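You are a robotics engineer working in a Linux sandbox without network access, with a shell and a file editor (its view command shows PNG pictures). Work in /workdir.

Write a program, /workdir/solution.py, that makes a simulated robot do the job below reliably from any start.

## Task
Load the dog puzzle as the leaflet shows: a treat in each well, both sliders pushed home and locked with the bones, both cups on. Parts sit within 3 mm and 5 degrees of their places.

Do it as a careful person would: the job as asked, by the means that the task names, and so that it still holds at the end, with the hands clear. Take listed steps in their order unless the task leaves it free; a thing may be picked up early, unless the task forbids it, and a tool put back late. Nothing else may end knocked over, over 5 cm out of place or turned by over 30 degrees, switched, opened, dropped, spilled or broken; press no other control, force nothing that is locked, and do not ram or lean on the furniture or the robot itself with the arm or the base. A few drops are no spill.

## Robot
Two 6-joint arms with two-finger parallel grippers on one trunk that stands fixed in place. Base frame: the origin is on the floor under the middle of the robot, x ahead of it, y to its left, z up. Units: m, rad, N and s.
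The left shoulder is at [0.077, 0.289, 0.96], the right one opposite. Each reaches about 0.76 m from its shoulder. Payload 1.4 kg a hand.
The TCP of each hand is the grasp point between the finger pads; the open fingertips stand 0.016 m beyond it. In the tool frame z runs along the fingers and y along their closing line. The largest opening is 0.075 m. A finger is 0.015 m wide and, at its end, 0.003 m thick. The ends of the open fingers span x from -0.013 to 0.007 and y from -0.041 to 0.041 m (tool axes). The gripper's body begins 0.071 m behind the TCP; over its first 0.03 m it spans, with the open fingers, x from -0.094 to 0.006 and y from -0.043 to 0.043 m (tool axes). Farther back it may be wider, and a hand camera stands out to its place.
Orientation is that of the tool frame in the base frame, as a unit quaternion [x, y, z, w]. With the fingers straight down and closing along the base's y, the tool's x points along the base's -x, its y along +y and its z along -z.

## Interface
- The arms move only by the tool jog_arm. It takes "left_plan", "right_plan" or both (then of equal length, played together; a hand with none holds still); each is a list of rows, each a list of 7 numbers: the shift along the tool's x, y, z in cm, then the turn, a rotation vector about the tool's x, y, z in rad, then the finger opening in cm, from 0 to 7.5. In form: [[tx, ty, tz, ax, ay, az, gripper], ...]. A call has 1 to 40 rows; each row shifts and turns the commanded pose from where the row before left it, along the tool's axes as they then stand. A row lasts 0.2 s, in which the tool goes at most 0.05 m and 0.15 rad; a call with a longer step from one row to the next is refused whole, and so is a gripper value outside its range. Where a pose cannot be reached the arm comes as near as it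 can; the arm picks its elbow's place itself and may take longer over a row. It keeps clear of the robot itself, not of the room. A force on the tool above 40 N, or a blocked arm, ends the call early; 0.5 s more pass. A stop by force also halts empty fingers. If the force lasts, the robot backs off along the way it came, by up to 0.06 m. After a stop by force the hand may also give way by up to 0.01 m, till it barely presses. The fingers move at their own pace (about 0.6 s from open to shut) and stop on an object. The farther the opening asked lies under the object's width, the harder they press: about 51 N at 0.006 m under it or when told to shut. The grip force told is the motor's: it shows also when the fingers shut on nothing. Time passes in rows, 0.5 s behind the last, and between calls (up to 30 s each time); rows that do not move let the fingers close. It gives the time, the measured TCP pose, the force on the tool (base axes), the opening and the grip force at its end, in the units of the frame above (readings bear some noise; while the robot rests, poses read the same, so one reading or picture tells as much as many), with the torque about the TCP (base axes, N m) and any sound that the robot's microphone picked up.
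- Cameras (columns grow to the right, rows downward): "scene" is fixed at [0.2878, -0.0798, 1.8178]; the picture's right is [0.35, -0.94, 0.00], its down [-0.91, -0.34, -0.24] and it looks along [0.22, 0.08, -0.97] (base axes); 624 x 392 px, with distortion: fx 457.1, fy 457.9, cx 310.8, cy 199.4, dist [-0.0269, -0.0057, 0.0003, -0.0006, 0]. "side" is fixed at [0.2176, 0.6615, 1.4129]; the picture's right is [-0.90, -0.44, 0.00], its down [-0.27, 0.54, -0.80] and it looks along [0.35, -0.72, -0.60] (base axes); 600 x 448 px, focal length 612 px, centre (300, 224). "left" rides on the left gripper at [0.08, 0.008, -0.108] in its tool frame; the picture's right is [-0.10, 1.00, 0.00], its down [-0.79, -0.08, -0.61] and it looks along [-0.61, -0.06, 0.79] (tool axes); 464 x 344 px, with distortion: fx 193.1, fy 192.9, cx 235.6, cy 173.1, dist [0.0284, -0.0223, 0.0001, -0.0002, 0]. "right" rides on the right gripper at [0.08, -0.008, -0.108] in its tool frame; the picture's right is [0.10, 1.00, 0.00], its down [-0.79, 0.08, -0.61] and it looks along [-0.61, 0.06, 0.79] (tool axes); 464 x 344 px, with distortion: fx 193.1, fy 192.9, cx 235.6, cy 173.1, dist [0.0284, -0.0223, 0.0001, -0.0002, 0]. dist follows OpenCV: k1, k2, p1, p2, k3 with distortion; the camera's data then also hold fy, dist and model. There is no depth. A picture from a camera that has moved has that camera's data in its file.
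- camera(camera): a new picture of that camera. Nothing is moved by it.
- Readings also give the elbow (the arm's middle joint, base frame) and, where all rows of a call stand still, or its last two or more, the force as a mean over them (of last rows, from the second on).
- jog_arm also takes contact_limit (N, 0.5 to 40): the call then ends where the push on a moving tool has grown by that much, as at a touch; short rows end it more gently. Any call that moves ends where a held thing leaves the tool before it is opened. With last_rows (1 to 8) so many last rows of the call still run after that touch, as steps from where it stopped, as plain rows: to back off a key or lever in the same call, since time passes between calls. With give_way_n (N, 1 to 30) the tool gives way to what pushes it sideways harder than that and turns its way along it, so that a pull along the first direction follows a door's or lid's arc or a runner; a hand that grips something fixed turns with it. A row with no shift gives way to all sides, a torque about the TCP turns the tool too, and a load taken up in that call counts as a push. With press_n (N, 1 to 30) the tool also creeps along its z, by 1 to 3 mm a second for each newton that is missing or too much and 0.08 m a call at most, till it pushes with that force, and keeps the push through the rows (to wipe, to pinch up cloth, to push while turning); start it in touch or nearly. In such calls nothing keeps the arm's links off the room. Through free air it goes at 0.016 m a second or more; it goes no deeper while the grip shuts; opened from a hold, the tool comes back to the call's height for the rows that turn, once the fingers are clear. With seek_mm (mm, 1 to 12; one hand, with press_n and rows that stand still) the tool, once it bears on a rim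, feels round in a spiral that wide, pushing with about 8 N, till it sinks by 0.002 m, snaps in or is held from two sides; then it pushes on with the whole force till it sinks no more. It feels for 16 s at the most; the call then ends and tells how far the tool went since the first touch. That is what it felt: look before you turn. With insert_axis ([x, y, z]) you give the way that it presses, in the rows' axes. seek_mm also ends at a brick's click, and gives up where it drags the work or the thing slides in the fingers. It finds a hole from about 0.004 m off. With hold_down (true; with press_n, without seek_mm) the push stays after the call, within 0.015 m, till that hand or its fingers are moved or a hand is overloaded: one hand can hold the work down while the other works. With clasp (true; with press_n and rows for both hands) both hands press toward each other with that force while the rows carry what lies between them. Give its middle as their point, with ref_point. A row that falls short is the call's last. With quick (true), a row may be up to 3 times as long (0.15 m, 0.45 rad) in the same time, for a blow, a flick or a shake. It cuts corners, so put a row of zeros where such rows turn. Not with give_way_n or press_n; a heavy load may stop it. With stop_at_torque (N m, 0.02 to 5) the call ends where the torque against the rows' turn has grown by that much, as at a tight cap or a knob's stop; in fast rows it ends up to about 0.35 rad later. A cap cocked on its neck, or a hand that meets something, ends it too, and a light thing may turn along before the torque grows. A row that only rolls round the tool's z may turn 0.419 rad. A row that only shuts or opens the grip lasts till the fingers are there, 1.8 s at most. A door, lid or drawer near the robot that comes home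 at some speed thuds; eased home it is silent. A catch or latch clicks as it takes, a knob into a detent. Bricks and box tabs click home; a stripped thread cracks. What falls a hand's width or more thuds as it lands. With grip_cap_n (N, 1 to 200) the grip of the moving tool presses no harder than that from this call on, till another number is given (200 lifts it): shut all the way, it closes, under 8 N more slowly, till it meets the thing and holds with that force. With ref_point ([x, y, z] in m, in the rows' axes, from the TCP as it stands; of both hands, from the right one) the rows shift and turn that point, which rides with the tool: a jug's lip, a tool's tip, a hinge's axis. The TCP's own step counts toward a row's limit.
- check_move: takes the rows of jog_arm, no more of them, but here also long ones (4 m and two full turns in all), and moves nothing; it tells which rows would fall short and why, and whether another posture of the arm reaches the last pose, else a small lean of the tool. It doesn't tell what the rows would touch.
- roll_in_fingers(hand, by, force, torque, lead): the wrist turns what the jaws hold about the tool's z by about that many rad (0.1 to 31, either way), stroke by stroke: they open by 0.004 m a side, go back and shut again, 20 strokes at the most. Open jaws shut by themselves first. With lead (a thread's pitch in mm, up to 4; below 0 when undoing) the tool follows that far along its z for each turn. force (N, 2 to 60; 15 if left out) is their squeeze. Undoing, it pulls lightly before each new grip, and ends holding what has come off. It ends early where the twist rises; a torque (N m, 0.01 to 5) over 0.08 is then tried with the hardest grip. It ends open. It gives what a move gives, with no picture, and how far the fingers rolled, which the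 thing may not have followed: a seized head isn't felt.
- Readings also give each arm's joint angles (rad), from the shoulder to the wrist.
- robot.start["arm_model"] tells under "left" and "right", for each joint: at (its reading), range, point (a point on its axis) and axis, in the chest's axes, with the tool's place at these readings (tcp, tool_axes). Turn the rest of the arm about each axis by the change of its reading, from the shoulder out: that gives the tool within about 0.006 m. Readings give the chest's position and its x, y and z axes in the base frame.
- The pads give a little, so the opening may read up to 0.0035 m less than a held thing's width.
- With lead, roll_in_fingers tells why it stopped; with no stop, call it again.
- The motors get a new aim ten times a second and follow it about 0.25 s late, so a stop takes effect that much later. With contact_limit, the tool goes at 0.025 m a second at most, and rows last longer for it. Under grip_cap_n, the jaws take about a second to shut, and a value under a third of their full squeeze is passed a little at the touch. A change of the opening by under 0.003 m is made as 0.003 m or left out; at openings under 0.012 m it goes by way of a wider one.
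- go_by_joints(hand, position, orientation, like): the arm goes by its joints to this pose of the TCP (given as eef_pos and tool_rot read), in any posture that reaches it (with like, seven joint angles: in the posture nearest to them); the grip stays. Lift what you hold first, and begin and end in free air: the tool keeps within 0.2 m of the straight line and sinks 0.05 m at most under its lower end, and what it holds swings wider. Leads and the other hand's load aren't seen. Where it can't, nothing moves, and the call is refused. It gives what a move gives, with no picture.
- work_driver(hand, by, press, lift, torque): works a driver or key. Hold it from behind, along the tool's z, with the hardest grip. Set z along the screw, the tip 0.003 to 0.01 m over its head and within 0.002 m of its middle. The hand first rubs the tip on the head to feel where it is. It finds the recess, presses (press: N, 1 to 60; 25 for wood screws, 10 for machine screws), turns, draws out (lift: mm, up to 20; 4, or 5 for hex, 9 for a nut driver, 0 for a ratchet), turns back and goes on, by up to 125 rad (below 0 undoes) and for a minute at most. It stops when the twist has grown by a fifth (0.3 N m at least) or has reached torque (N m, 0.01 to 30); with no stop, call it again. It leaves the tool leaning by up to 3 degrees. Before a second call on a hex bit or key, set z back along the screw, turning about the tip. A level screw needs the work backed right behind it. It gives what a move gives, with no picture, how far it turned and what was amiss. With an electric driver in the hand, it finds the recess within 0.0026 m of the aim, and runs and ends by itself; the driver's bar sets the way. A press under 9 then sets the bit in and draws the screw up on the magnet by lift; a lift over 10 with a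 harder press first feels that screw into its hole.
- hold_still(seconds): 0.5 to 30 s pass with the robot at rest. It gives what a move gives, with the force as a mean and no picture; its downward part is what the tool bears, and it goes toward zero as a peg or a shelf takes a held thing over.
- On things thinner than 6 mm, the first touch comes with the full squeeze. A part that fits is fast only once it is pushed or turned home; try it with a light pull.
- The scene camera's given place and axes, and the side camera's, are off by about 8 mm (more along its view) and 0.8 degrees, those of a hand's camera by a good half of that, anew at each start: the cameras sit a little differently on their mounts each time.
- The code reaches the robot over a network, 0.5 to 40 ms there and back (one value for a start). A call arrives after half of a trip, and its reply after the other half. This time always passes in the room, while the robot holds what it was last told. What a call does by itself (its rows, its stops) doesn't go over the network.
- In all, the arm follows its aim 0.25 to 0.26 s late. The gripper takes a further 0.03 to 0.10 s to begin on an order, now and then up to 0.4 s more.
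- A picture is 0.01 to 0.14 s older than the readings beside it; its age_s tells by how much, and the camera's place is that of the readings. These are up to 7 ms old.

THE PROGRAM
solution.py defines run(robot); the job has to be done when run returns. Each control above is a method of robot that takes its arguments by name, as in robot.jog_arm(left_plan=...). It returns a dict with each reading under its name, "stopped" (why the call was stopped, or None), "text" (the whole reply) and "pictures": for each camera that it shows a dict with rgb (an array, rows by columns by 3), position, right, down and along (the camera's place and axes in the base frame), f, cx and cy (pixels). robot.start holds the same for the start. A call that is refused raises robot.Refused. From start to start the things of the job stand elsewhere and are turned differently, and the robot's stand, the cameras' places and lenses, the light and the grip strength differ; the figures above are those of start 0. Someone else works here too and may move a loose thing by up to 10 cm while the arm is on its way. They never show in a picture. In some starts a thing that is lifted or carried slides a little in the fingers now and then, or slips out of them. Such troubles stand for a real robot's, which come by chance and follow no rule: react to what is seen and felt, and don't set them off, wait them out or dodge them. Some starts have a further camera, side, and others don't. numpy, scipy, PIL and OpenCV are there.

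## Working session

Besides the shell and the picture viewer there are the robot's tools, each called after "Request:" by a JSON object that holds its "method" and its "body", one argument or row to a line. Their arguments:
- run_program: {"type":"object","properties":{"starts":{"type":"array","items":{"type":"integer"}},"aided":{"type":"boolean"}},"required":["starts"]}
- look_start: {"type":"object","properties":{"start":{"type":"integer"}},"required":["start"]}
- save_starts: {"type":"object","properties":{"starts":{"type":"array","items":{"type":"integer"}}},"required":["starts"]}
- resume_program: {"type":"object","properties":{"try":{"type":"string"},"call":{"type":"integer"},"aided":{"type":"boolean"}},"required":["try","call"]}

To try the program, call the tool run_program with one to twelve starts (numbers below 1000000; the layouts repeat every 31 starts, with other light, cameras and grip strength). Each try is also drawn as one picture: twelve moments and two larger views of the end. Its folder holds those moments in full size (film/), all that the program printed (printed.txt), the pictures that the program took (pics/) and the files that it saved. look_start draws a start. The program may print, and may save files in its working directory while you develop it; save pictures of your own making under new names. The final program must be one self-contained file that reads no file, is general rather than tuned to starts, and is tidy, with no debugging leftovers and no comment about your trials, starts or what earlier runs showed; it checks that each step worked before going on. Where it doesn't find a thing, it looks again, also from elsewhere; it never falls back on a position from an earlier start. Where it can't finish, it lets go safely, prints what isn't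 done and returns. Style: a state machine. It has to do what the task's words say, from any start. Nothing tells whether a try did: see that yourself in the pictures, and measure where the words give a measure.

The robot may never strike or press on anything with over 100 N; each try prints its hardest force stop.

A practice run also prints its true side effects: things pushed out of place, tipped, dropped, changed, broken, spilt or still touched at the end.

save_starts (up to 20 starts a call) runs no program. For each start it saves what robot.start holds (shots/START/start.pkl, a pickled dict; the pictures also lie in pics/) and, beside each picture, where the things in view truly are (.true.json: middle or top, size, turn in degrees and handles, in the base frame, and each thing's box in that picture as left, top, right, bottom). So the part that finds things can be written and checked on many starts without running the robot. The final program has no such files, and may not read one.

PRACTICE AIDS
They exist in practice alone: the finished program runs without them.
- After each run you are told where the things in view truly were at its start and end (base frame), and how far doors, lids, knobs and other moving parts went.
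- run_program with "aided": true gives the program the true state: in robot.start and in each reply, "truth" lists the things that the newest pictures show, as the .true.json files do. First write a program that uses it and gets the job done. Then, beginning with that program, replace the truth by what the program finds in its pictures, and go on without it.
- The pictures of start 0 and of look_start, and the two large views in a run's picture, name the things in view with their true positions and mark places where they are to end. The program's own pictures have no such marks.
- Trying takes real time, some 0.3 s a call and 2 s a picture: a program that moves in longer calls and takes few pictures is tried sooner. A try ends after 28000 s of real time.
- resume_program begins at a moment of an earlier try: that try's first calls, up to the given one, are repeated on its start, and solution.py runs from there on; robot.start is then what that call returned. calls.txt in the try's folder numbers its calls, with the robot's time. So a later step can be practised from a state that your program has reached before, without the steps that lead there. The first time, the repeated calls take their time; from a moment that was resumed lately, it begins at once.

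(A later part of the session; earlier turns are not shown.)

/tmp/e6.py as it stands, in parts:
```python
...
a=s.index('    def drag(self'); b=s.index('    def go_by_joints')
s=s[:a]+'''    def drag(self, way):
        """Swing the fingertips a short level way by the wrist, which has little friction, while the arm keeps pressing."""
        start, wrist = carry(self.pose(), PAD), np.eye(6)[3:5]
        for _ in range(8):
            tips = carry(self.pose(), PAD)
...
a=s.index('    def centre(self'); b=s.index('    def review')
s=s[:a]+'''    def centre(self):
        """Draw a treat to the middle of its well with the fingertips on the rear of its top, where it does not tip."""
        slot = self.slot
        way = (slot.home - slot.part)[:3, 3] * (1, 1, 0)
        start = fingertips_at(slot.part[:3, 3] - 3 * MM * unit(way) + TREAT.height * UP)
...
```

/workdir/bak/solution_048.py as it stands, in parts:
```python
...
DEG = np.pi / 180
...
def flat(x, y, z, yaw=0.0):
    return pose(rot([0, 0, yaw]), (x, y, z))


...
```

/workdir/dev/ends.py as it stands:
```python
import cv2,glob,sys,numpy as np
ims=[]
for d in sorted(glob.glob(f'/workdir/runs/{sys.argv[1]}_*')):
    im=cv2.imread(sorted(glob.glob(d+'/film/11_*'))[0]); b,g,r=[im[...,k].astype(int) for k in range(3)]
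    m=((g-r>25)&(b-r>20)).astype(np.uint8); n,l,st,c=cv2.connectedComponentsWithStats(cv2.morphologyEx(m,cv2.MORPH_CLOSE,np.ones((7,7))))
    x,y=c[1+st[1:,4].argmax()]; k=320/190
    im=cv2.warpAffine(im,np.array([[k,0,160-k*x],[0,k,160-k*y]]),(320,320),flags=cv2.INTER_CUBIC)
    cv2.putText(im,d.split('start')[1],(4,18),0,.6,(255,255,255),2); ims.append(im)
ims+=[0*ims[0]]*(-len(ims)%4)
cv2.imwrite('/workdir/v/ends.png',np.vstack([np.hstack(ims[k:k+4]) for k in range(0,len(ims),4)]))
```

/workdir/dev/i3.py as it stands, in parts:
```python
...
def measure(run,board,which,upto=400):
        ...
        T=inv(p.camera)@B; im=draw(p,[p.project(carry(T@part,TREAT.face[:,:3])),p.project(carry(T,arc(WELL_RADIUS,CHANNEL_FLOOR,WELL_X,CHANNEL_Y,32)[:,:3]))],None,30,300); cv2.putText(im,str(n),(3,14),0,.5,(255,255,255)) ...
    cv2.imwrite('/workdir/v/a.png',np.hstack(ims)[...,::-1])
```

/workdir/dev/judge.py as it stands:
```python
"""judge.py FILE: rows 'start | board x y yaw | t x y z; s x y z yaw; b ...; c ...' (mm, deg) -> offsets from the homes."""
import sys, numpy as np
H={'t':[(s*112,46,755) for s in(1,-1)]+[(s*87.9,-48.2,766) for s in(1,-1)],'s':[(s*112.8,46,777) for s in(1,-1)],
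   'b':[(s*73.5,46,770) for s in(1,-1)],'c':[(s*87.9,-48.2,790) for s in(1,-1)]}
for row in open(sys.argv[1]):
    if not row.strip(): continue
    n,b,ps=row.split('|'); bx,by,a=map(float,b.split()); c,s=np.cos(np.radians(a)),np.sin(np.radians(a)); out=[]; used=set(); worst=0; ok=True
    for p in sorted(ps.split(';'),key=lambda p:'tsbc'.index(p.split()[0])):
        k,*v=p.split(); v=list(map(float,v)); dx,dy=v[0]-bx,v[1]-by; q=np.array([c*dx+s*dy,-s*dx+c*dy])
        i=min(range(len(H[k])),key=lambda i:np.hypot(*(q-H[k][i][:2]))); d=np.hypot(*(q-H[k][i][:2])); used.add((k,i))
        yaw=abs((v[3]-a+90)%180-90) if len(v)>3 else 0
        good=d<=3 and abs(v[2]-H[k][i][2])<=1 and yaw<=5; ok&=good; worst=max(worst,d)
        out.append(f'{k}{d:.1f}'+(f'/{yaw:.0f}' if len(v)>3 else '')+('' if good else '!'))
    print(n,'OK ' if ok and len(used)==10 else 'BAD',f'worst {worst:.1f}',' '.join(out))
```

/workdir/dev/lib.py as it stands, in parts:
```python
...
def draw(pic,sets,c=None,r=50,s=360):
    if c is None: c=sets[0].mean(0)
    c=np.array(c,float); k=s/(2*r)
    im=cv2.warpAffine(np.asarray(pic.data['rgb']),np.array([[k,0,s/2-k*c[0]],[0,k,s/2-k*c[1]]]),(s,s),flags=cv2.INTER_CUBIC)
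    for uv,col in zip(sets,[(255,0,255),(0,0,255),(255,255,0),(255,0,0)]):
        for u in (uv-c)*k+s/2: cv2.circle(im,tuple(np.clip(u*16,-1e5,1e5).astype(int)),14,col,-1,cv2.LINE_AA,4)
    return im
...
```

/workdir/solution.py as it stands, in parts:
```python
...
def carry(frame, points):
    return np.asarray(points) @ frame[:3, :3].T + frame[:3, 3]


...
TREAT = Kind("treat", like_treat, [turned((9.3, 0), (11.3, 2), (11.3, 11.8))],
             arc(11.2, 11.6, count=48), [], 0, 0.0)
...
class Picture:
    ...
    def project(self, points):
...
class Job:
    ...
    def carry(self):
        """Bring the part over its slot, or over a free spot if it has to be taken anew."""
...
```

View /workdir/runs/045_start1098/film.png

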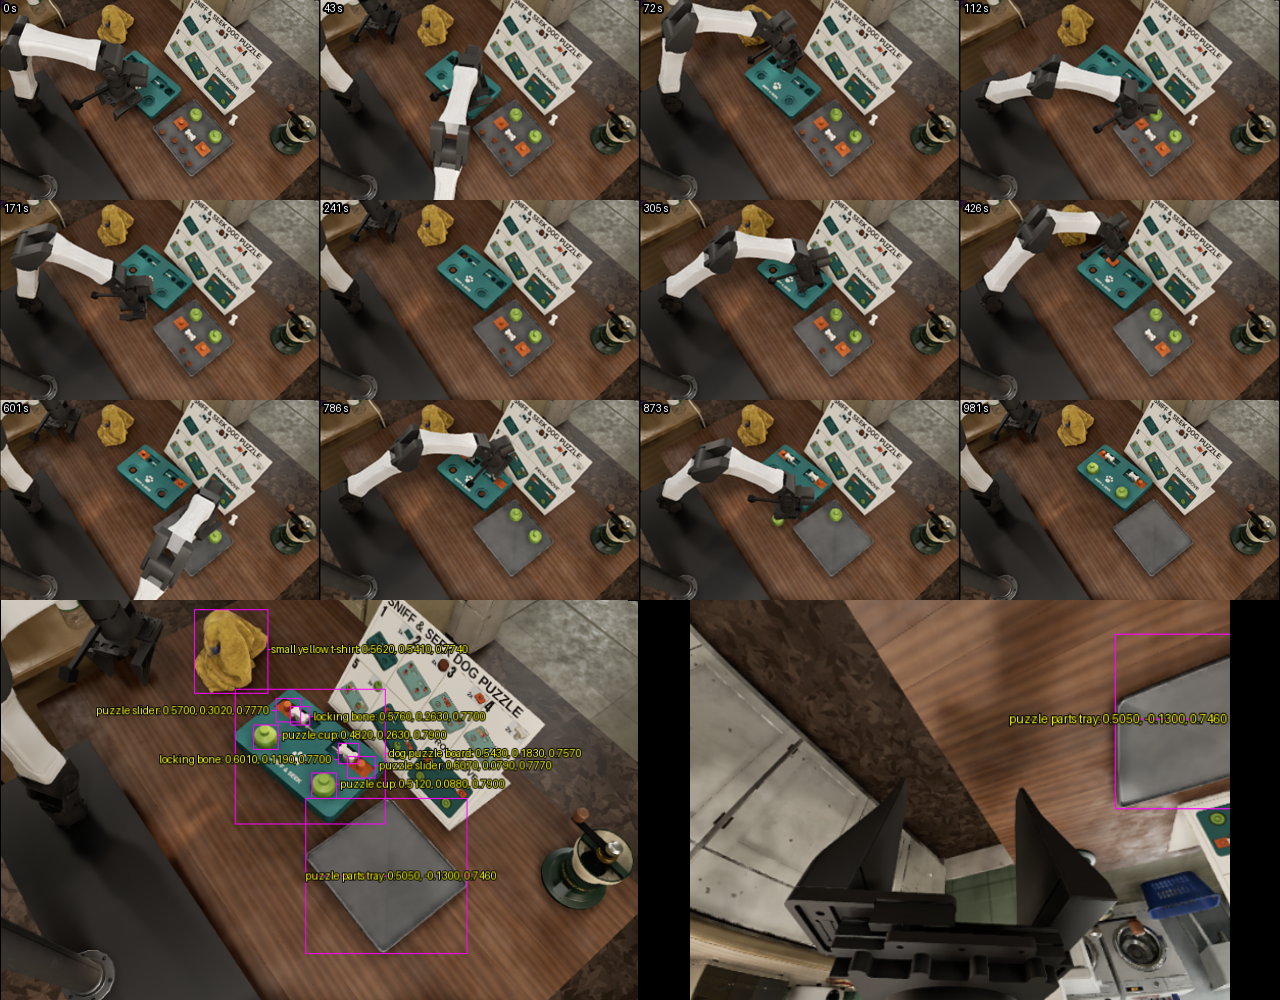

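Request:
{"method": "run_program", "body": {
  "starts": [1106,1107,1108,1109,1110,1111,1112,1113,1114,1115,1116,1117]
}}

```text
start 1106: the program ran to its end; ended at 763 s after 406 calls; force stops 0; side effects: none; picture: runs/048_start1106/film.png
truly, at the start (base frame, m): dog puzzle board middle [0.45, 0.235, 0.757], turned -107.0 degrees; liver treat middle [0.41, -0.006, 0.75], turned 48.0 degrees; liver treat middle [0.431, -0.054, 0.75], turned -90.0 degrees; liver treat middle [0.431, -0.106, 0.75], turned -90.0 degrees; liver treat middle [0.339, -0.121, 0.746], turned -157.0 degrees; puzzle slider middle [0.489, 0.005, 0.757], turned 151.0 degrees; puzzle cup middle [0.585, -0.012, 0.766], turned 13.0 degrees; locking bone middle [0.487, -0.08, 0.765], turned -90.0 degrees; puzzle slider middle [0.499, -0.148, 0.757], turned -90.0 degrees; puzzle cup middle [0.569, -0.121, 0.766], turned -179.0 degrees; locking bone middle [0.667, -0.109, 0.761], turned -64.0 degrees; puzzle parts tray middle [0.505, -0.08, 0.746], turned -90.0 degrees
truly, at the end (base frame, m): dog puzzle board middle [0.45, 0.235, 0.757], turned -107.0 degrees; liver treat middle [0.43, 0.334, 0.766], turned 51.0 degrees; liver treat middle [0.527, 0.328, 0.755], turned -47.0 degrees; liver treat middle [0.462, 0.114, 0.755], turned -67.0 degrees; liver treat middle [0.377, 0.165, 0.766], turned 135.0 degrees; puzzle slider middle [0.528, 0.329, 0.777], turned -107.0 degrees; puzzle cup middle [0.431, 0.332, 0.79], turned 46.0 degrees; locking bone middle [0.515, 0.291, 0.77], turned -107.0 degrees; puzzle slider middle [0.461, 0.113, 0.777], turned 73.0 degrees; puzzle cup middle [0.379, 0.165, 0.79], turned -115.0 degrees; locking bone middle [0.472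, 0.152, 0.77], turned 73.0 degrees; small yellow t-shirt middle [0.562, 0.591, 0.774], its own corners (two of the hem, then the upper outer ends) [[0.562, 0.522, 0.742], [0.562, 0.579, 0.741], [0.656, 0.62, 0.741], [0.48, 0.532, 0.745]], the middle of its top edge [0.567, 0.682, 0.741], 21% lying open
The puzzle is loaded.

start 1107: the program ran to its end; ended at 812 s after 414 calls; force stops 0; side effects: none; picture: runs/048_start1107/film.png
truly, at the start (base frame, m): dog puzzle board middle [0.385, 0.187, 0.757], turned 154.0 degrees; liver treat middle [0.431, -0.052, 0.75], turned -90.0 degrees; liver treat middle [0.449, -0.12, 0.75], turned 89.0 degrees; liver treat middle [0.409, -0.118, 0.75], turned 15.0 degrees; liver treat middle [0.372, -0.245, 0.746], turned -172.0 degrees; puzzle slider middle [0.499, -0.062, 0.757], turned -90.0 degrees; puzzle cup middle [0.571, -0.07, 0.766], turned -90.0 degrees; locking bone middle [0.487, -0.13, 0.765], turned -90.0 degrees; puzzle slider middle [0.499, -0.198, 0.757], turned -90.0 degrees; puzzle cup middle [0.588, -0.2, 0.766], turned -116.0 degrees; locking bone middle [0.663, -0.11, 0.761], turned 71.0 degrees; puzzle parts tray middle [0.505, -0.13, 0.746], turned -90.0 degrees
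truly, at the end (base frame, m): dog puzzle board middle [0.385, 0.187, 0.757], turned 154.0 degrees; liver treat middle [0.328, 0.27, 0.766], turned -57.0 degrees; liver treat middle [0.263, 0.196, 0.755], turned 12.0 degrees; liver treat middle [0.466, 0.096, 0.755], turned 68.0 degrees; liver treat middle [0.484, 0.192, 0.766], turned -90.0 degrees; puzzle slider middle [0.263, 0.196, 0.777], turned -26.0 degrees; puzzle cup middle [0.486, 0.19, 0.79], turned -64.0 degrees; locking bone middle [0.43, 0.114, 0.77], turned -27.0 degrees; puzzle slider middle [0.466, 0.096, 0.777], turned -26.0 degrees; puzzle cup middle [0.328, 0.268, 0.79], turned -44.0 degrees; locking bone middle [0.298, 0.178, 0.77], turned 154.0 degrees; small yellow t-shirt middle [0.562, 0.541, 0.774], its own corners (two of the hem, then the upper outer ends) [[0.562, 0.472, 0.742], [0.562, 0.529, 0.741], [0.656, 0.57, 0.741], [0.48, 0.482, 0.745]], the middle of its top edge [0.567, 0.632, 0.741], 21% lying open; puzzle parts tray middle [0.505, -0.13, 0.746], turned -90.0 degrees
The puzzle is loaded.

start 1108: the program ran to its end; ended at 903 s after 444 calls; force stops 0; side effects: none; picture: runs/048_start1108/film.png
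truly, at the start (base frame, m): dog puzzle board middle [0.49, 0.135, 0.757], turned -90.0 degrees; liver treat middle [0.431, -0.102, 0.75], turned -90.0 degrees; liver treat middle [0.405, -0.162, 0.75], turned 19.0 degrees; liver treat middle [0.407, -0.215, 0.75], turned -124.0 degrees; liver treat middle [0.374, -0.273, 0.746], turned -114.0 degrees; puzzle slider middle [0.492, -0.101, 0.757], turned -102.0 degrees; puzzle cup middle [0.588, -0.126, 0.766], turned -61.0 degrees; locking bone middle [0.487, -0.18, 0.765], turned -90.0 degrees; puzzle slider middle [0.499, -0.248, 0.757], turned -90.0 degrees; puzzle cup middle [0.585, -0.211, 0.766], turned 104.0 degrees; locking bone middle [0.667, -0.246, 0.761], turned -44.0 degrees; puzzle parts tray middle [0.505, -0.18, 0.746], turned -90.0 degrees
truly, at the end (base frame, m): dog puzzle board middle [0.49, 0.135, 0.757], turned -90.0 degrees; liver treat middle [0.443, 0.223, 0.766], turned -30.0 degrees; liver treat middle [0.536, 0.023, 0.755], turned 50.0 degrees; liver treat middle [0.536, 0.247, 0.755], turned -44.0 degrees; liver treat middle [0.441, 0.048, 0.766], turned -73.0 degrees; puzzle slider middle [0.537, 0.022, 0.777], turned -90.0 degrees; puzzle cup middle [0.443, 0.222, 0.79], turned -12.0 degrees; locking bone middle [0.536, 0.208, 0.77], turned 90.0 degrees; puzzle slider middle [0.537, 0.248, 0.777], turned 90.0 degrees; puzzle cup middle [0.441, 0.048, 0.79], turned 134.0 degrees; locking bone middle [0.536, 0.061, 0.77], turned 90.0 degrees; small yellow t-shirt middle [0.562, 0.491, 0.774], its own corners (two of the hem, then the upper outer ends) [[0.562, 0.422, 0.742], [0.562, 0.479, 0.741], [0.656, 0.52, 0.741], [0.48, 0.432, 0.745]], the middle of its top edge [0.567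, 0.582, 0.741], 21% lying open; puzzle parts tray middle [0.505, -0.18, 0.746], turned -90.0 degrees
The puzzle is loaded.

start 1109: the program ran to its end; ended at 773 s after 393 calls; force stops 0; side effects: none; picture: runs/048_start1109/film.png
truly, at the start (base frame, m): dog puzzle board middle [0.47, 0.179, 0.757], turned 165.0 degrees; liver treat middle [0.441, -0.04, 0.75], turned -138.0 degrees; liver treat middle [0.431, -0.104, 0.75], turned -90.0 degrees; liver treat middle [0.424, -0.165, 0.75], turned 142.0 degrees; liver treat middle [0.374, -0.007, 0.746], turned 45.0 degrees; puzzle slider middle [0.499, -0.062, 0.757], turned -90.0 degrees; puzzle cup middle [0.571, -0.07, 0.766], turned -90.0 degrees; locking bone middle [0.487, -0.13, 0.765], turned -90.0 degrees; puzzle slider middle [0.499, -0.198, 0.757], turned -90.0 degrees; puzzle cup middle [0.572, -0.171, 0.766], turned -59.0 degrees; locking bone middle [0.677, -0.149, 0.761], turned 12.0 degrees; puzzle parts tray middle [0.505, -0.13, 0.746], turned -90.0 degrees
truly, at the end (base frame, m): dog puzzle board middle [0.47, 0.179, 0.757], turned 165.0 degrees; liver treat middle [0.567, 0.203, 0.766], turned -113.0 degrees; liver treat middle [0.349, 0.165, 0.755], turned -124.0 degrees; liver treat middle [0.566, 0.104, 0.755], turned 108.0 degrees; liver treat middle [0.397, 0.248, 0.766], turned 51.0 degrees; puzzle slider middle [0.567, 0.106, 0.777], turned -15.0 degrees; puzzle cup middle [0.568, 0.202, 0.79], turned -34.0 degrees; locking bone middle [0.387, 0.154, 0.77], turned -13.0 degrees; puzzle slider middle [0.348, 0.163, 0.777], turned -15.0 degrees; puzzle cup middle [0.396, 0.247, 0.79], turned 6.0 degrees; locking bone middle [0.528, 0.116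, 0.77], turned 165.0 degrees; small yellow t-shirt middle [0.562, 0.541, 0.774], its own corners (two of the hem, then the upper outer ends) [[0.562, 0.472, 0.742], [0.562, 0.529, 0.741], [0.656, 0.57, 0.741], [0.48, 0.482, 0.745]], the middle of its top edge [0.567, 0.632, 0.741], 21% lying open; puzzle parts tray middle [0.505, -0.13, 0.746], turned -90.0 degrees
The puzzle is loaded.

start 1110: the program ran to its end; ended at 1007 s after 521 calls; force stops 0; side effects: none; picture: runs/048_start1110/film.png
truly, at the start (base frame, m): dog puzzle board middle [0.49, 0.185, 0.757], turned -90.0 degrees; liver treat middle [0.408, -0.053, 0.75], turned -87.0 degrees; liver treat middle [0.406, -0.098, 0.75], turned -159.0 degrees; liver treat middle [0.431, -0.156, 0.75], turned -90.0 degrees; liver treat middle [0.312, -0.205, 0.746], turned 112.0 degrees; puzzle slider middle [0.499, -0.062, 0.757], turned -90.0 degrees; puzzle cup middle [0.571, -0.07, 0.766], turned -90.0 degrees; locking bone middle [0.487, -0.13, 0.765], turned -90.0 degrees; puzzle slider middle [0.499, -0.198, 0.757], turned -90.0 degrees; puzzle cup middle [0.571, -0.19, 0.766], turned -90.0 degrees; locking bone middle [0.639, -0.128, 0.761], turned 53.0 degrees; puzzle parts tray middle [0.505, -0.13, 0.746], turned -90.0 degrees
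truly, at the end (base frame, m): dog puzzle board middle [0.49, 0.185, 0.757], turned -90.0 degrees; liver treat middle [0.442, 0.097, 0.766], turned -117.0 degrees; liver treat middle [0.442, 0.273, 0.766], turned -168.0 degrees; liver treat middle [0.536, 0.073, 0.755], turned -59.0 degrees; liver treat middle [0.537, 0.297, 0.755], turned -168.0 degrees; puzzle slider middle [0.537, 0.072, 0.777], turned -90.0 degrees; puzzle cup middle [0.443, 0.272, 0.79], turned -29.0 degrees; locking bone middle [0.536, 0.258, 0.77], turned 90.0 degrees; puzzle slider middle [0.536, 0.298, 0.777], turned 90.0 degrees; puzzle cup middle [0.441, 0.097, 0.79], turned -59.0 degrees; locking bone middle [0.536, 0.112, 0.77], turned 90.0 degrees; small yellow t-shirt middle [0.562, 0.541, 0.774], its own corners (two of the hem, then the upper outer ends) [[0.562, 0.472, 0.742], [0.562, 0.529, 0.741], [0.656, 0.57, 0.741], [0.48, 0.482, 0.745]], the middle of its top edge [0.567, 0.632, 0.741], 21% lying open; puzzle parts tray middle [0.505, -0.13, 0.746], turned -90.0 degrees
The puzzle is loaded.

start 1111: the program ran to its end; ended at 952 s after 480 calls; force stops 0; side effects: none; picture: runs/048_start1111/film.png
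truly, at the start (base frame, m): dog puzzle board middle [0.494, 0.083, 0.757], turned -101.0 degrees; liver treat middle [0.462, -0.162, 0.75], turned -40.0 degrees; liver treat middle [0.481, -0.204, 0.75], turned -90.0 degrees; liver treat middle [0.481, -0.256, 0.75], turned -90.0 degrees; liver treat middle [0.392, -0.137, 0.746], turned 102.0 degrees; puzzle slider middle [0.549, -0.162, 0.757], turned -90.0 degrees; puzzle cup middle [0.621, -0.17, 0.766], turned -90.0 degrees; locking bone middle [0.537, -0.23, 0.765], turned -90.0 degrees; puzzle slider middle [0.549, -0.298, 0.757], turned -90.0 degrees; puzzle cup middle [0.641, -0.313, 0.766], turned 136.0 degrees; locking bone middle [0.729, -0.28, 0.761], turned -55.0 degrees; puzzle parts tray middle [0.555, -0.23, 0.746], turned -90.0 degrees
truly, at the end (base frame, m): dog puzzle board middle [0.494, 0.083, 0.757], turned -101.0 degrees; liver treat middle [0.56, 0.185, 0.755], turned 50.0 degrees; liver treat middle [0.43, 0.005, 0.766], turned -22.0 degrees; liver treat middle [0.464, 0.177, 0.766], turned -43.0 degrees; liver treat middle [0.517, -0.036, 0.755], turned 71.0 degrees; puzzle slider middle [0.519, -0.037, 0.777], turned -101.0 degrees; puzzle cup middle [0.431, 0.004, 0.79], turned -61.0 degrees; locking bone middle [0.526, 0.003, 0.77], turned -100.0 degrees; puzzle slider middle [0.56, 0.185, 0.777], turned -101.0 degrees; puzzle cup middle [0.462, 0.177, 0.79], turned -125.0 degrees; locking bone middle [0.553, 0.147, 0.77], turned 80.0 degrees; small yellow t-shirt middle [0.612, 0.441, 0.774], its own corners (two of the hem, then the upper outer ends) [[0.612, 0.372, 0.742], [0.612, 0.429, 0.741], [0.706, 0.47, 0.741], [0.53, 0.382, 0.745]], the middle of its top edge [0.617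, 0.532, 0.741], 21% lying open; puzzle parts tray middle [0.555, -0.23, 0.746], turned -90.0 degrees
insert ended early: the place is out of reach
The puzzle is loaded.

start 1112: the program ran to its end; ended at 924 s after 454 calls; force stops 0; side effects: none; picture: runs/048_start1112/film.png
truly, at the start (base frame, m): dog puzzle board middle [0.49, 0.135, 0.757], turned -90.0 degrees; liver treat middle [0.412, -0.114, 0.75], turned 157.0 degrees; liver treat middle [0.431, -0.154, 0.75], turned -90.0 degrees; liver treat middle [0.431, -0.206, 0.75], turned -90.0 degrees; liver treat middle [0.405, -0.277, 0.75], turned -176.0 degrees; puzzle slider middle [0.499, -0.112, 0.757], turned -90.0 degrees; puzzle cup middle [0.571, -0.12, 0.766], turned -90.0 degrees; locking bone middle [0.487, -0.18, 0.765], turned -90.0 degrees; puzzle slider middle [0.499, -0.248, 0.757], turned -90.0 degrees; puzzle cup middle [0.571, -0.24, 0.766], turned -90.0 degrees; locking bone middle [0.56, -0.18, 0.765], turned -90.0 degrees; puzzle parts tray middle [0.505, -0.18, 0.746], turned -90.0 degrees
truly, at the end (base frame, m): dog puzzle board middle [0.49, 0.135, 0.757], turned -90.0 degrees; liver treat middle [0.537, 0.246, 0.755], turned 158.0 degrees; liver treat middle [0.441, 0.046, 0.766], turned -39.0 degrees; liver treat middle [0.444, 0.223, 0.766], turned -19.0 degrees; liver treat middle [0.536, 0.023, 0.755], turned -156.0 degrees; puzzle slider middle [0.535, 0.022, 0.777], turned -90.0 degrees; puzzle cup middle [0.442, 0.224, 0.79], turned -29.0 degrees; locking bone middle [0.535, 0.209, 0.77], turned -90.0 degrees; puzzle slider middle [0.536, 0.248, 0.777], turned -90.0 degrees; puzzle cup middle [0.443, 0.046, 0.79], turned -19.0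 degrees; locking bone middle [0.536, 0.062, 0.77], turned 90.0 degrees; small yellow t-shirt middle [0.562, 0.491, 0.774], its own corners (two of the hem, then the upper outer ends) [[0.562, 0.422, 0.742], [0.562, 0.479, 0.741], [0.656, 0.52, 0.741], [0.48, 0.432, 0.745]], the middle of its top edge [0.567, 0.582, 0.741], 21% lying open; puzzle parts tray middle [0.505, -0.18, 0.746], turned -90.0 degrees
The puzzle is loaded.

start 1113: the program ran to its end; ended at 874 s after 449 calls; force stops 0; side effects: none; picture: runs/048_start1113/film.png
truly, at the start (base frame, m): dog puzzle board middle [0.432, 0.189, 0.757], turned -32.0 degrees; liver treat middle [0.431, -0.052, 0.75], turned -90.0 degrees; liver treat middle [0.431, -0.104, 0.75], turned -90.0 degrees; liver treat middle [0.431, -0.156, 0.75], turned -90.0 degrees; liver treat middle [0.288, -0.107, 0.746], turned -97.0 degrees; puzzle slider middle [0.499, -0.062, 0.757], turned -90.0 degrees; puzzle cup middle [0.571, -0.07, 0.766], turned -90.0 degrees; locking bone middle [0.487, -0.13, 0.765], turned -90.0 degrees; puzzle slider middle [0.499, -0.198, 0.757], turned -90.0 degrees; puzzle cup middle [0.676, -0.189, 0.762], turned -60.0 degrees; locking bone middle [0.56, -0.13, 0.765], turned -90.0 degrees; puzzle parts tray middle [0.505, -0.13, 0.746], turned -90.0 degrees
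truly, at the end (base frame, m): dog puzzle board middle [0.432, 0.189, 0.757], turned -32.0 degrees; liver treat middle [0.332, 0.196, 0.766], turned -62.0 degrees; liver treat middle [0.482, 0.102, 0.766], turned -72.0 degrees; liver treat middle [0.552, 0.168, 0.755], turned -162.0 degrees; puzzle slider middle [0.361, 0.288, 0.777], turned -32.0 degrees; puzzle cup middle [0.482, 0.102, 0.79], turned -62.0 degrees; locking bone middle [0.394, 0.267, 0.77], turned -32.0 degrees; puzzle slider middle [0.552, 0.167, 0.777], turned -32.0 degrees; puzzle cup middle [0.333, 0.195, 0.79], turned -2.0 degrees; locking bone middle [0.519, 0.188, 0.77], turned -32.0 degrees; small yellow t-shirt middle [0.562, 0.541, 0.774], its own corners (two of the hem, then the upper outer ends) [[0.562, 0.472, 0.742], [0.562, 0.529, 0.741], [0.656, 0.57, 0.741], [0.48, 0.482, 0.745]], the middle of its top edge [0.567, 0.632, 0.741], 21% lying open; puzzle parts tray middle [0.505, -0.13, 0.746], turned -90.0 degrees
grasp ended early: the treat is not between the fingers
The puzzle is loaded.

start 1114: the program ran to its end; ended at 939 s after 478 calls; force stops 0; side effects: none; picture: runs/048_start1114/film.png
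truly, at the start (base frame, m): dog puzzle board middle [0.49, 0.185, 0.757], turned -90.0 degrees; liver treat middle [0.431, -0.052, 0.75], turned -90.0 degrees; liver treat middle [0.431, -0.104, 0.75], turned -90.0 degrees; liver treat middle [0.431, -0.156, 0.75], turned -90.0 degrees; liver treat middle [0.371, -0.143, 0.746], turned -144.0 degrees; puzzle slider middle [0.499, -0.062, 0.757], turned -90.0 degrees; puzzle cup middle [0.571, -0.07, 0.766], turned -90.0 degrees; locking bone middle [0.487, -0.13, 0.765], turned -90.0 degrees; puzzle slider middle [0.499, -0.198, 0.757], turned -90.0 degrees; puzzle cup middle [0.566, -0.173, 0.766], turned 179.0 degrees; locking bone middle [0.654, -0.177, 0.761], turned -168.0 degrees; puzzle parts tray middle [0.505, -0.13, 0.746], turned -90.0 degrees
truly, at the end (base frame, m): dog puzzle board middle [0.49, 0.185, 0.757], turned -90.0 degrees; liver treat middle [0.535, 0.297, 0.755], turned -49.0 degrees; liver treat middle [0.443, 0.096, 0.766], turned -71.0 degrees; liver treat middle [0.443, 0.273, 0.766], turned -10.0 degrees; liver treat middle [0.534, 0.074, 0.755], turned -155.0 degrees; puzzle slider middle [0.537, 0.072, 0.777], turned -90.0 degrees; puzzle cup middle [0.443, 0.274, 0.79], turned -32.0 degrees; locking bone middle [0.535, 0.258, 0.77], turned 90.0 degrees; puzzle slider middle [0.537, 0.298, 0.777], turned 90.0 degrees; puzzle cup middle [0.441, 0.098, 0.79], turned -141.0 degrees; locking bone middle [0.536, 0.111, 0.77], turned -90.0 degrees; small yellow t-shirt middle [0.562, 0.541, 0.774], its own corners (two of the hem, then the upper outer ends) [[0.562, 0.472, 0.742], [0.562, 0.529, 0.741], [0.656, 0.57, 0.741], [0.48, 0.482, 0.745]], the middle of its top edge [0.567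, 0.632, 0.741], 21% lying open; puzzle parts tray middle [0.505, -0.13, 0.746], turned -90.0 degrees
set_down ended early: stopped in row 8 (right hand): the held thing left the tool; the commanded pose is now the measured one
The puzzle is loaded.

start 1115: the program ran to its end; ended at 949 s after 482 calls; force stops 0; side effects: none; picture: runs/048_start1115/film.png
truly, at the start (base frame, m): dog puzzle board middle [0.49, 0.085, 0.757], turned -90.0 degrees; liver treat middle [0.431, -0.152, 0.75], turned -90.0 degrees; liver treat middle [0.411, -0.207, 0.75], turned -23.0 degrees; liver treat middle [0.431, -0.256, 0.75], turned -90.0 degrees; liver treat middle [0.359, -0.259, 0.746], turned -20.0 degrees; puzzle slider middle [0.499, -0.162, 0.757], turned -90.0 degrees; puzzle cup middle [0.572, -0.195, 0.766], turned 171.0 degrees; locking bone middle [0.505, -0.23, 0.765], turned 82.0 degrees; puzzle slider middle [0.499, -0.298, 0.757], turned -90.0 degrees; puzzle cup middle [0.571, -0.29, 0.766], turned -90.0 degrees; locking bone middle [0.675, -0.294, 0.761], turned 176.0 degrees; puzzle parts tray middle [0.505, -0.23, 0.746], turned -90.0 degrees
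truly, at the end (base frame, m): dog puzzle board middle [0.49, 0.085, 0.757], turned -90.0 degrees; liver treat middle [0.536, -0.027, 0.755], turned -91.0 degrees; liver treat middle [0.443, 0.172, 0.766], turned 46.0 degrees; liver treat middle [0.537, 0.196, 0.755], turned -11.0 degrees; liver treat middle [0.443, -0.003, 0.766], turned 50.0 degrees; puzzle slider middle [0.537, 0.198, 0.777], turned -90.0 degrees; puzzle cup middle [0.442, 0.174, 0.79], turned -153.0 degrees; locking bone middle [0.536, 0.158, 0.77], turned -90.0 degrees; puzzle slider middle [0.537, -0.028, 0.777], turned -90.0 degrees; puzzle cup middle [0.442, -0.002, 0.79], turned -51.0 degrees; locking bone middle [0.536, 0.012, 0.77], turned -92.0 degrees; small yellow t-shirt middle [0.562, 0.441, 0.774], its own corners (two of the hem, then the upper outer ends) [[0.562, 0.372, 0.742], [0.562, 0.429, 0.741], [0.656, 0.47, 0.741], [0.48, 0.382, 0.745]], the middle of its top edge [0.567, 0.532, 0.741], 21% lying open; puzzle parts tray middle [0.505, -0.23, 0.746], turned -90.0 degrees
grasp ended early: the treat is not between the fingers
The puzzle is loaded.

start 1116: the program ran to its end; ended at 970 s after 459 calls; force stops 0; side effects: none; picture: runs/048_start1116/film.png
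truly, at the start (base frame, m): dog puzzle board middle [0.526, 0.186, 0.757], turned -93.0 degrees; liver treat middle [0.487, -0.042, 0.75], turned 102.0 degrees; liver treat middle [0.489, -0.114, 0.75], turned 125.0 degrees; liver treat middle [0.481, -0.156, 0.75], turned -90.0 degrees; liver treat middle [0.428, -0.023, 0.746], turned 163.0 degrees; puzzle slider middle [0.549, -0.062, 0.757], turned -90.0 degrees; puzzle cup middle [0.621, -0.07, 0.766], turned -90.0 degrees; locking bone middle [0.537, -0.13, 0.765], turned -90.0 degrees; puzzle slider middle [0.549, -0.198, 0.757], turned -90.0 degrees; puzzle cup middle [0.721, -0.206, 0.762], turned -168.0 degrees; locking bone middle [0.682, -0.132, 0.761], turned -96.0 degrees; puzzle parts tray middle [0.555, -0.13, 0.746], turned -90.0 degrees
truly, at the end (base frame, m): dog puzzle board middle [0.526, 0.186, 0.757], turned -93.0 degrees; liver treat middle [0.482, 0.277, 0.766], turned 138.0 degrees; liver treat middle [0.473, 0.101, 0.766], turned 132.0 degrees; liver treat middle [0.566, 0.071, 0.755], turned -54.0 degrees; liver treat middle [0.576, 0.294, 0.755], turned 164.0 degrees; puzzle slider middle [0.565, 0.071, 0.777], turned -93.0 degrees; puzzle cup middle [0.473, 0.101, 0.79], turned -63.0 degrees; locking bone middle [0.576, 0.257, 0.77], turned 87.0 degrees; puzzle slider middle [0.578, 0.296, 0.777], turned 87.0 degrees; puzzle cup middle [0.483, 0.275, 0.79], turned -82.0 degrees; locking bone middle [0.568, 0.109, 0.77], turned 87.0 degrees; small yellow t-shirt middle [0.612, 0.541, 0.774], its own corners (two of the hem, then the upper outer ends) [[0.612, 0.472, 0.742], [0.612, 0.529, 0.741], [0.706, 0.57, 0.741], [0.53, 0.482, 0.745]], the middle of its top edge [0.617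, 0.632, 0.741], 21% lying open
The puzzle is loaded.

start 1117: the program ran to its end; ended at 838 s after 426 calls; force stops 0; side effects: none; picture: runs/048_start1117/film.png
truly, at the start (base frame, m): dog puzzle board middle [0.467, 0.189, 0.757], turned -98.0 degrees; liver treat middle [0.45, -0.039, 0.75], turned -110.0 degrees; liver treat middle [0.431, -0.104, 0.75], turned -90.0 degrees; liver treat middle [0.411, -0.147, 0.75], turned 27.0 degrees; liver treat middle [0.351, -0.072, 0.746], turned 84.0 degrees; puzzle slider middle [0.499, -0.062, 0.757], turned -90.0 degrees; puzzle cup middle [0.571, -0.07, 0.766], turned -90.0 degrees; locking bone middle [0.487, -0.13, 0.765], turned -90.0 degrees; puzzle slider middle [0.499, -0.198, 0.757], turned -90.0 degrees; puzzle cup middle [0.661, -0.198, 0.762], turned -11.0 degrees; locking bone middle [0.639, -0.126, 0.761], turned 115.0 degrees; puzzle parts tray middle [0.505, -0.13, 0.746], turned -90.0 degrees
truly, at the end (base frame, m): dog puzzle board middle [0.467, 0.189, 0.757], turned -98.0 degrees; liver treat middle [0.432, 0.283, 0.766], turned -68.0 degrees; liver treat middle [0.527, 0.295, 0.755], turned -38.0 degrees; liver treat middle [0.498, 0.072, 0.755], turned 100.0 degrees; liver treat middle [0.408, 0.109, 0.766], turned 96.0 degrees; puzzle slider middle [0.498, 0.071, 0.777], turned -98.0 degrees; puzzle cup middle [0.408, 0.108, 0.79], turned -66.0 degrees; locking bone middle [0.522, 0.257, 0.77], turned 83.0 degrees; puzzle slider middle [0.528, 0.295, 0.777], turned 82.0 degrees; puzzle cup middle [0.432, 0.284, 0.79], turned 82.0 degrees; locking bone middle [0.502, 0.111, 0.77], turned -98.0 degrees; small yellow t-shirt middle [0.562, 0.541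, 0.774], its own corners (two of the hem, then the upper outer ends) [[0.562, 0.472, 0.742], [0.562, 0.529, 0.741], [0.656, 0.57, 0.741], [0.48, 0.482, 0.745]], the middle of its top edge [0.567, 0.632, 0.741], 21% lying open; puzzle parts tray middle [0.505, -0.13, 0.746], turned -90.0 degrees
The puzzle is loaded.
```

```bash
cd /workdir && cat > dev/end048.txt <<'EOF'
1106|450 235 -107|t 430 334 766;t 527 328 755;t 462 114 755;t 377 165 766;s 528 329 777 -107;c 431 332 790;b 515 291 770 -107;s 461 113 777 73;c 379 165 790;b 472 152 770 73
1107|385 187 154|t 328 270 766;t 263 196 755;t 466 96 755;t 484 192 766;s 263 196 777 -26;c 486 190 790;b 430 114 770 -27;s 466 96 777 -26;c 328 268 790;b 298 178 770 154
1108|490 135 -90|t 443 223 766;t 536 23 755;t 536 247 755;t 441 48 766;s 537 22 777 -90;c 443 222 790;b 536 208 770 90;s 537 248 777 90;c 441 48 790;b 536 61 770 90
1109|470 179 165|t 567 203 766;t 349 165 755;t 566 104 755;t 397 248 766;s 567 106 777 -15;c 568 202 790;b 387 154 770 -13;s 348 163 777 -15;c 396 247 790;b 528 116 770 165
1110|490 185 -90|t 442 97 766;t 442 273 766;t 536 73 755;t 537 297 755;s 537 72 777 -90;c 443 272 790;b 536 258 770 90;s 536 298 777 90;c 441 97 790;b 536 112 770 90
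1111|494 83 -101|t 560 185 755;t 430 5 766;t 464 177 766;t 517 -36 755;s 519 -37 777 -101;c 431 4 790;b 526 3 770 -100;s 560 185 777 -101;c 462 177 790;b 553 147 770 80
1112|490 135 -90|t 537 246 755;t 441 46 766;t 444 223 766;t 536 23 755;s 535 22 777 -90;c 442 224 790;b 535 209 770 -90;s 536 248 777 -90;c 443 46 790;b 536 62 770 90
1113|432 189 -32|t 332 196 766;t 482 102 766;t 552 168 755;s 361 288 777 -32;c 482 102 790;b 394 267 770 -32;s 552 167 777 -32;c 333 195 790;b 519 188 770 -32
1114|490 185 -90|t 535 297 755;t 443 96 766;t 443 273 766;t 534 74 755;s 537 72 777 -90;c 443 274 790;b 535 258 770 90;s 537 298 777 90;c 441 98 790;b 536 111 770 -90
1115|490 85 -90|t 536 -27 755;t 443 172 766;t 537 196 755;t 443 -3 766;s 537 198 777 -90;c 442 174 790;b 536 158 770 -90;s 537 -28 777 -90;c 442 -2 790;b 536 12 770 -92
1116|526 186 -93|t 482 277 766;t 473 101 766;t 566 71 755;t 576 294 755;s 565 71 777 -93;c 473 101 790;b 576 257 770 87;s 578 296 777 87;c 483 275 790;b 568 109 770 87
1117|467 189 -98|t 432 283 766;t 527 295 755;t 498 72 755;t 408 109 766;s 498 71 777 -98;c 408 108 790;b 522 257 770 83;s 528 295 777 82;c 432 284 790;b 502 111 770 -98
EOF
python3 dev/judge.py dev/end048.txt; python3 dev/ends.py 048; cd dev; python3 -c "
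from i3 import *
measure('048_start1113',flat(.432,.189,.774,-32*DEG),0)"
```

```text
1106 OK  worst 1.8 t0.9 t0.7 t0.9 t1.2 s1.1/0 s0.7/0 b1.0/0 b0.9/0 c1.8 c0.8
1107 OK  worst 2.0 t1.4 t1.7 t0.7 t1.2 s1.0/0 s0.3/0 b1.1/1 b0.8/0 c2.0 c1.2
1108 OK  worst 1.5 t1.2 t0.0 t0.0 t1.2 s1.0/0 s1.0/0 b0.5/0 b0.5/0 c1.5 c1.2
1109 OK  worst 2.0 t0.4 t1.7 t1.6 t0.6 s0.6/0 s1.4/0 b0.4/2 b1.2/0 c1.0 c2.0
1110 OK  worst 1.5 t0.2 t0.2 t0.0 t1.0 s1.0/0 s0.2/0 b0.5/0 b0.5/0 c1.5 c0.8
1111 OK  worst 2.2 t1.0 t0.9 t1.6 t0.8 s1.5/0 s0.7/0 b1.3/1 b0.7/1 c2.2 c2.1
1112 OK  worst 2.2 t1.4 t1.4 t2.2 t0.0 s1.0/0 s0.2/0 b1.1/0 b0.5/0 c1.1 c1.6
1113 BAD worst 1.3 t1.3 t1.1 t0.9 s0.4/0 s1.2/0 b0.1/0 b1.1/0 c1.1 c1.1
1114 OK  worst 2.2 t1.0 t1.6 t1.2 t2.2 s1.0/0 s1.0/0 b1.1/0 b0.5/0 c1.6 c1.2
1115 OK  worst 1.5 t0.0 t1.5 t1.4 t1.2 s1.0/0 s1.0/0 b0.5/0 b0.5/2 c1.1 c0.9
1116 OK  worst 2.3 t0.8 t0.4 t0.7 t2.3 s1.0/0 s0.3/0 b0.2/0 b1.2/0 c0.4 c1.4
1117 OK  worst 1.9 t0.6 t1.9 t1.1 t1.0 s1.2/0 s0.7/0 b1.8/1 b1.2/0 c1.2 c1.3
153 board 400 m0.81 off [-0.53  0.22] = 0.6 eye [-13.5  -16.07 187.9 ]
225 board 512 m0.75 off [-0.51 -0.  ] = 0.5 eye [234.82  66.54 187.93]
246 board 503 m0.75 off [-0.68 -0.23] = 0.7 eye [-35.08 -89.3  137.75]
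248 board 464 m0.63 off [-0.85 -0.18] = 0.9 eye [-30.65 -82.29 129.89]
250 board 478 m0.71 off [-0.75 -0.16] = 0.8 eye [-29.43 -83.01 129.46]
255 board 406 m0.77 off [-0.8  -0.45] = 0.9 eye [-30.9  -88.36  97.7 ]
260 board 453 m0.66 off [-0.89 -0.07] = 0.9 eye [-14.4  -48.03 195.5 ]
262 board 454 m0.90 off [-1.21  0.09] = 1.2 eye [ -9.68  11.72 165.07]
362 board 334 m0.36 off [ 5.92 -1.11] = 6.0 eye [-56.51   9.09 208.69]
375 board 398 m0.44 off [ 5.42 -1.1 ] = 5.5 eye [-43.38   9.11 193.23]
```

View /workdir/v/ends.png

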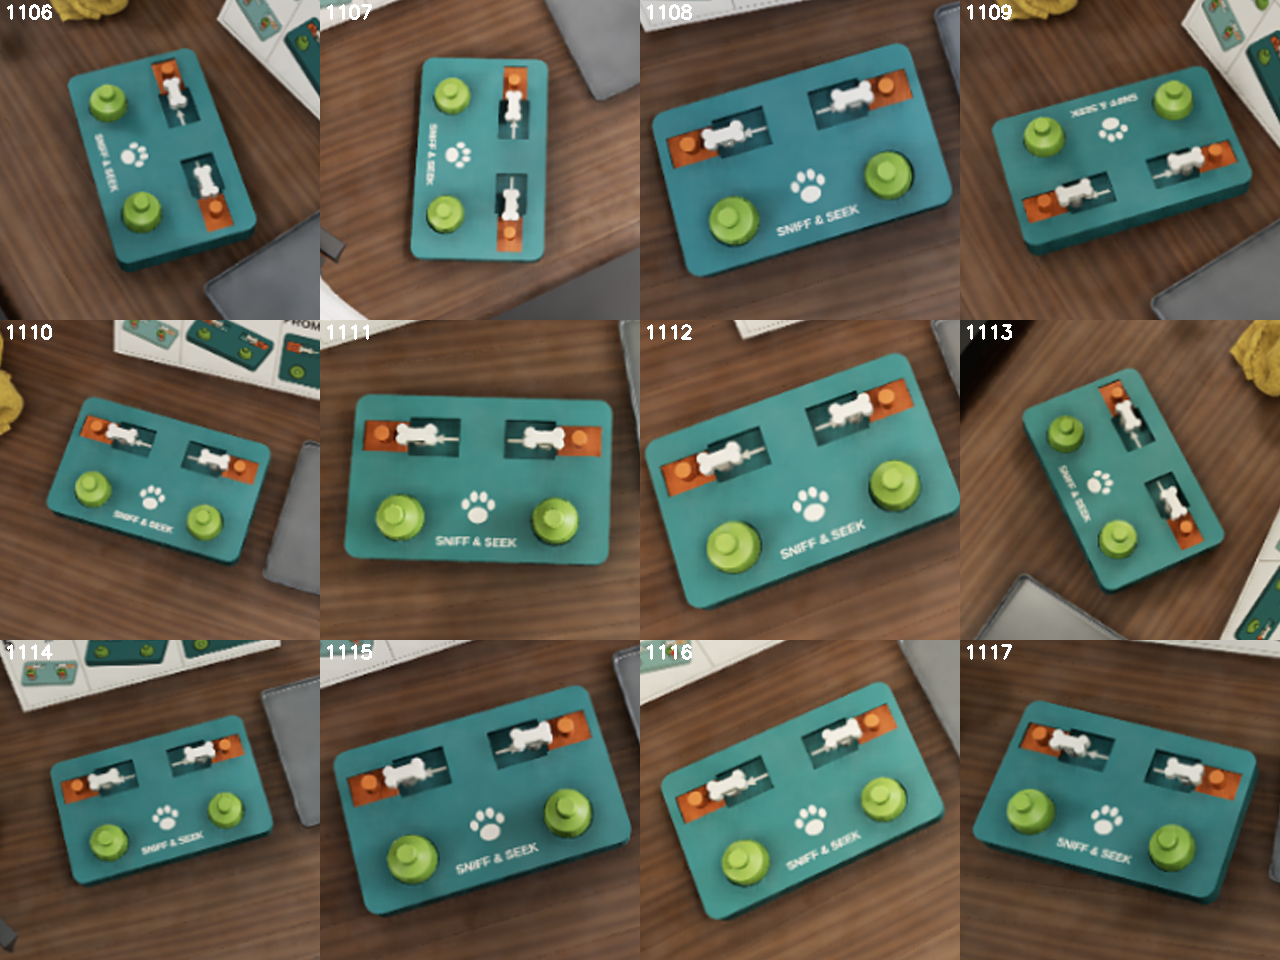

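```bash
cd /workdir/dev && python3 - <<'EOF' >/dev/null
from i3 import *
B=flat(.432,.189,.774,-32*DEG); out=measure('048_start1113',B,0); ims=[]
for n,p,part,sl in [out[0]]+out[-3:]:
    T=inv(p.camera)@B; im=draw(p,[p.project(carry(T@part,TREAT.face[:,:3]))],None,45,330); cv2.putText(im,str(n),(3,14),0,.5,(255,255,255)); ims.append((255*(im/255)**.6).astype(np.uint8))
cv2.imwrite('/workdir/v/a.png',np.hstack(ims)[...,::-1])
EOF
cd /workdir; cmp solution.py bak/solution_048.py
```

```text
(no output)
```

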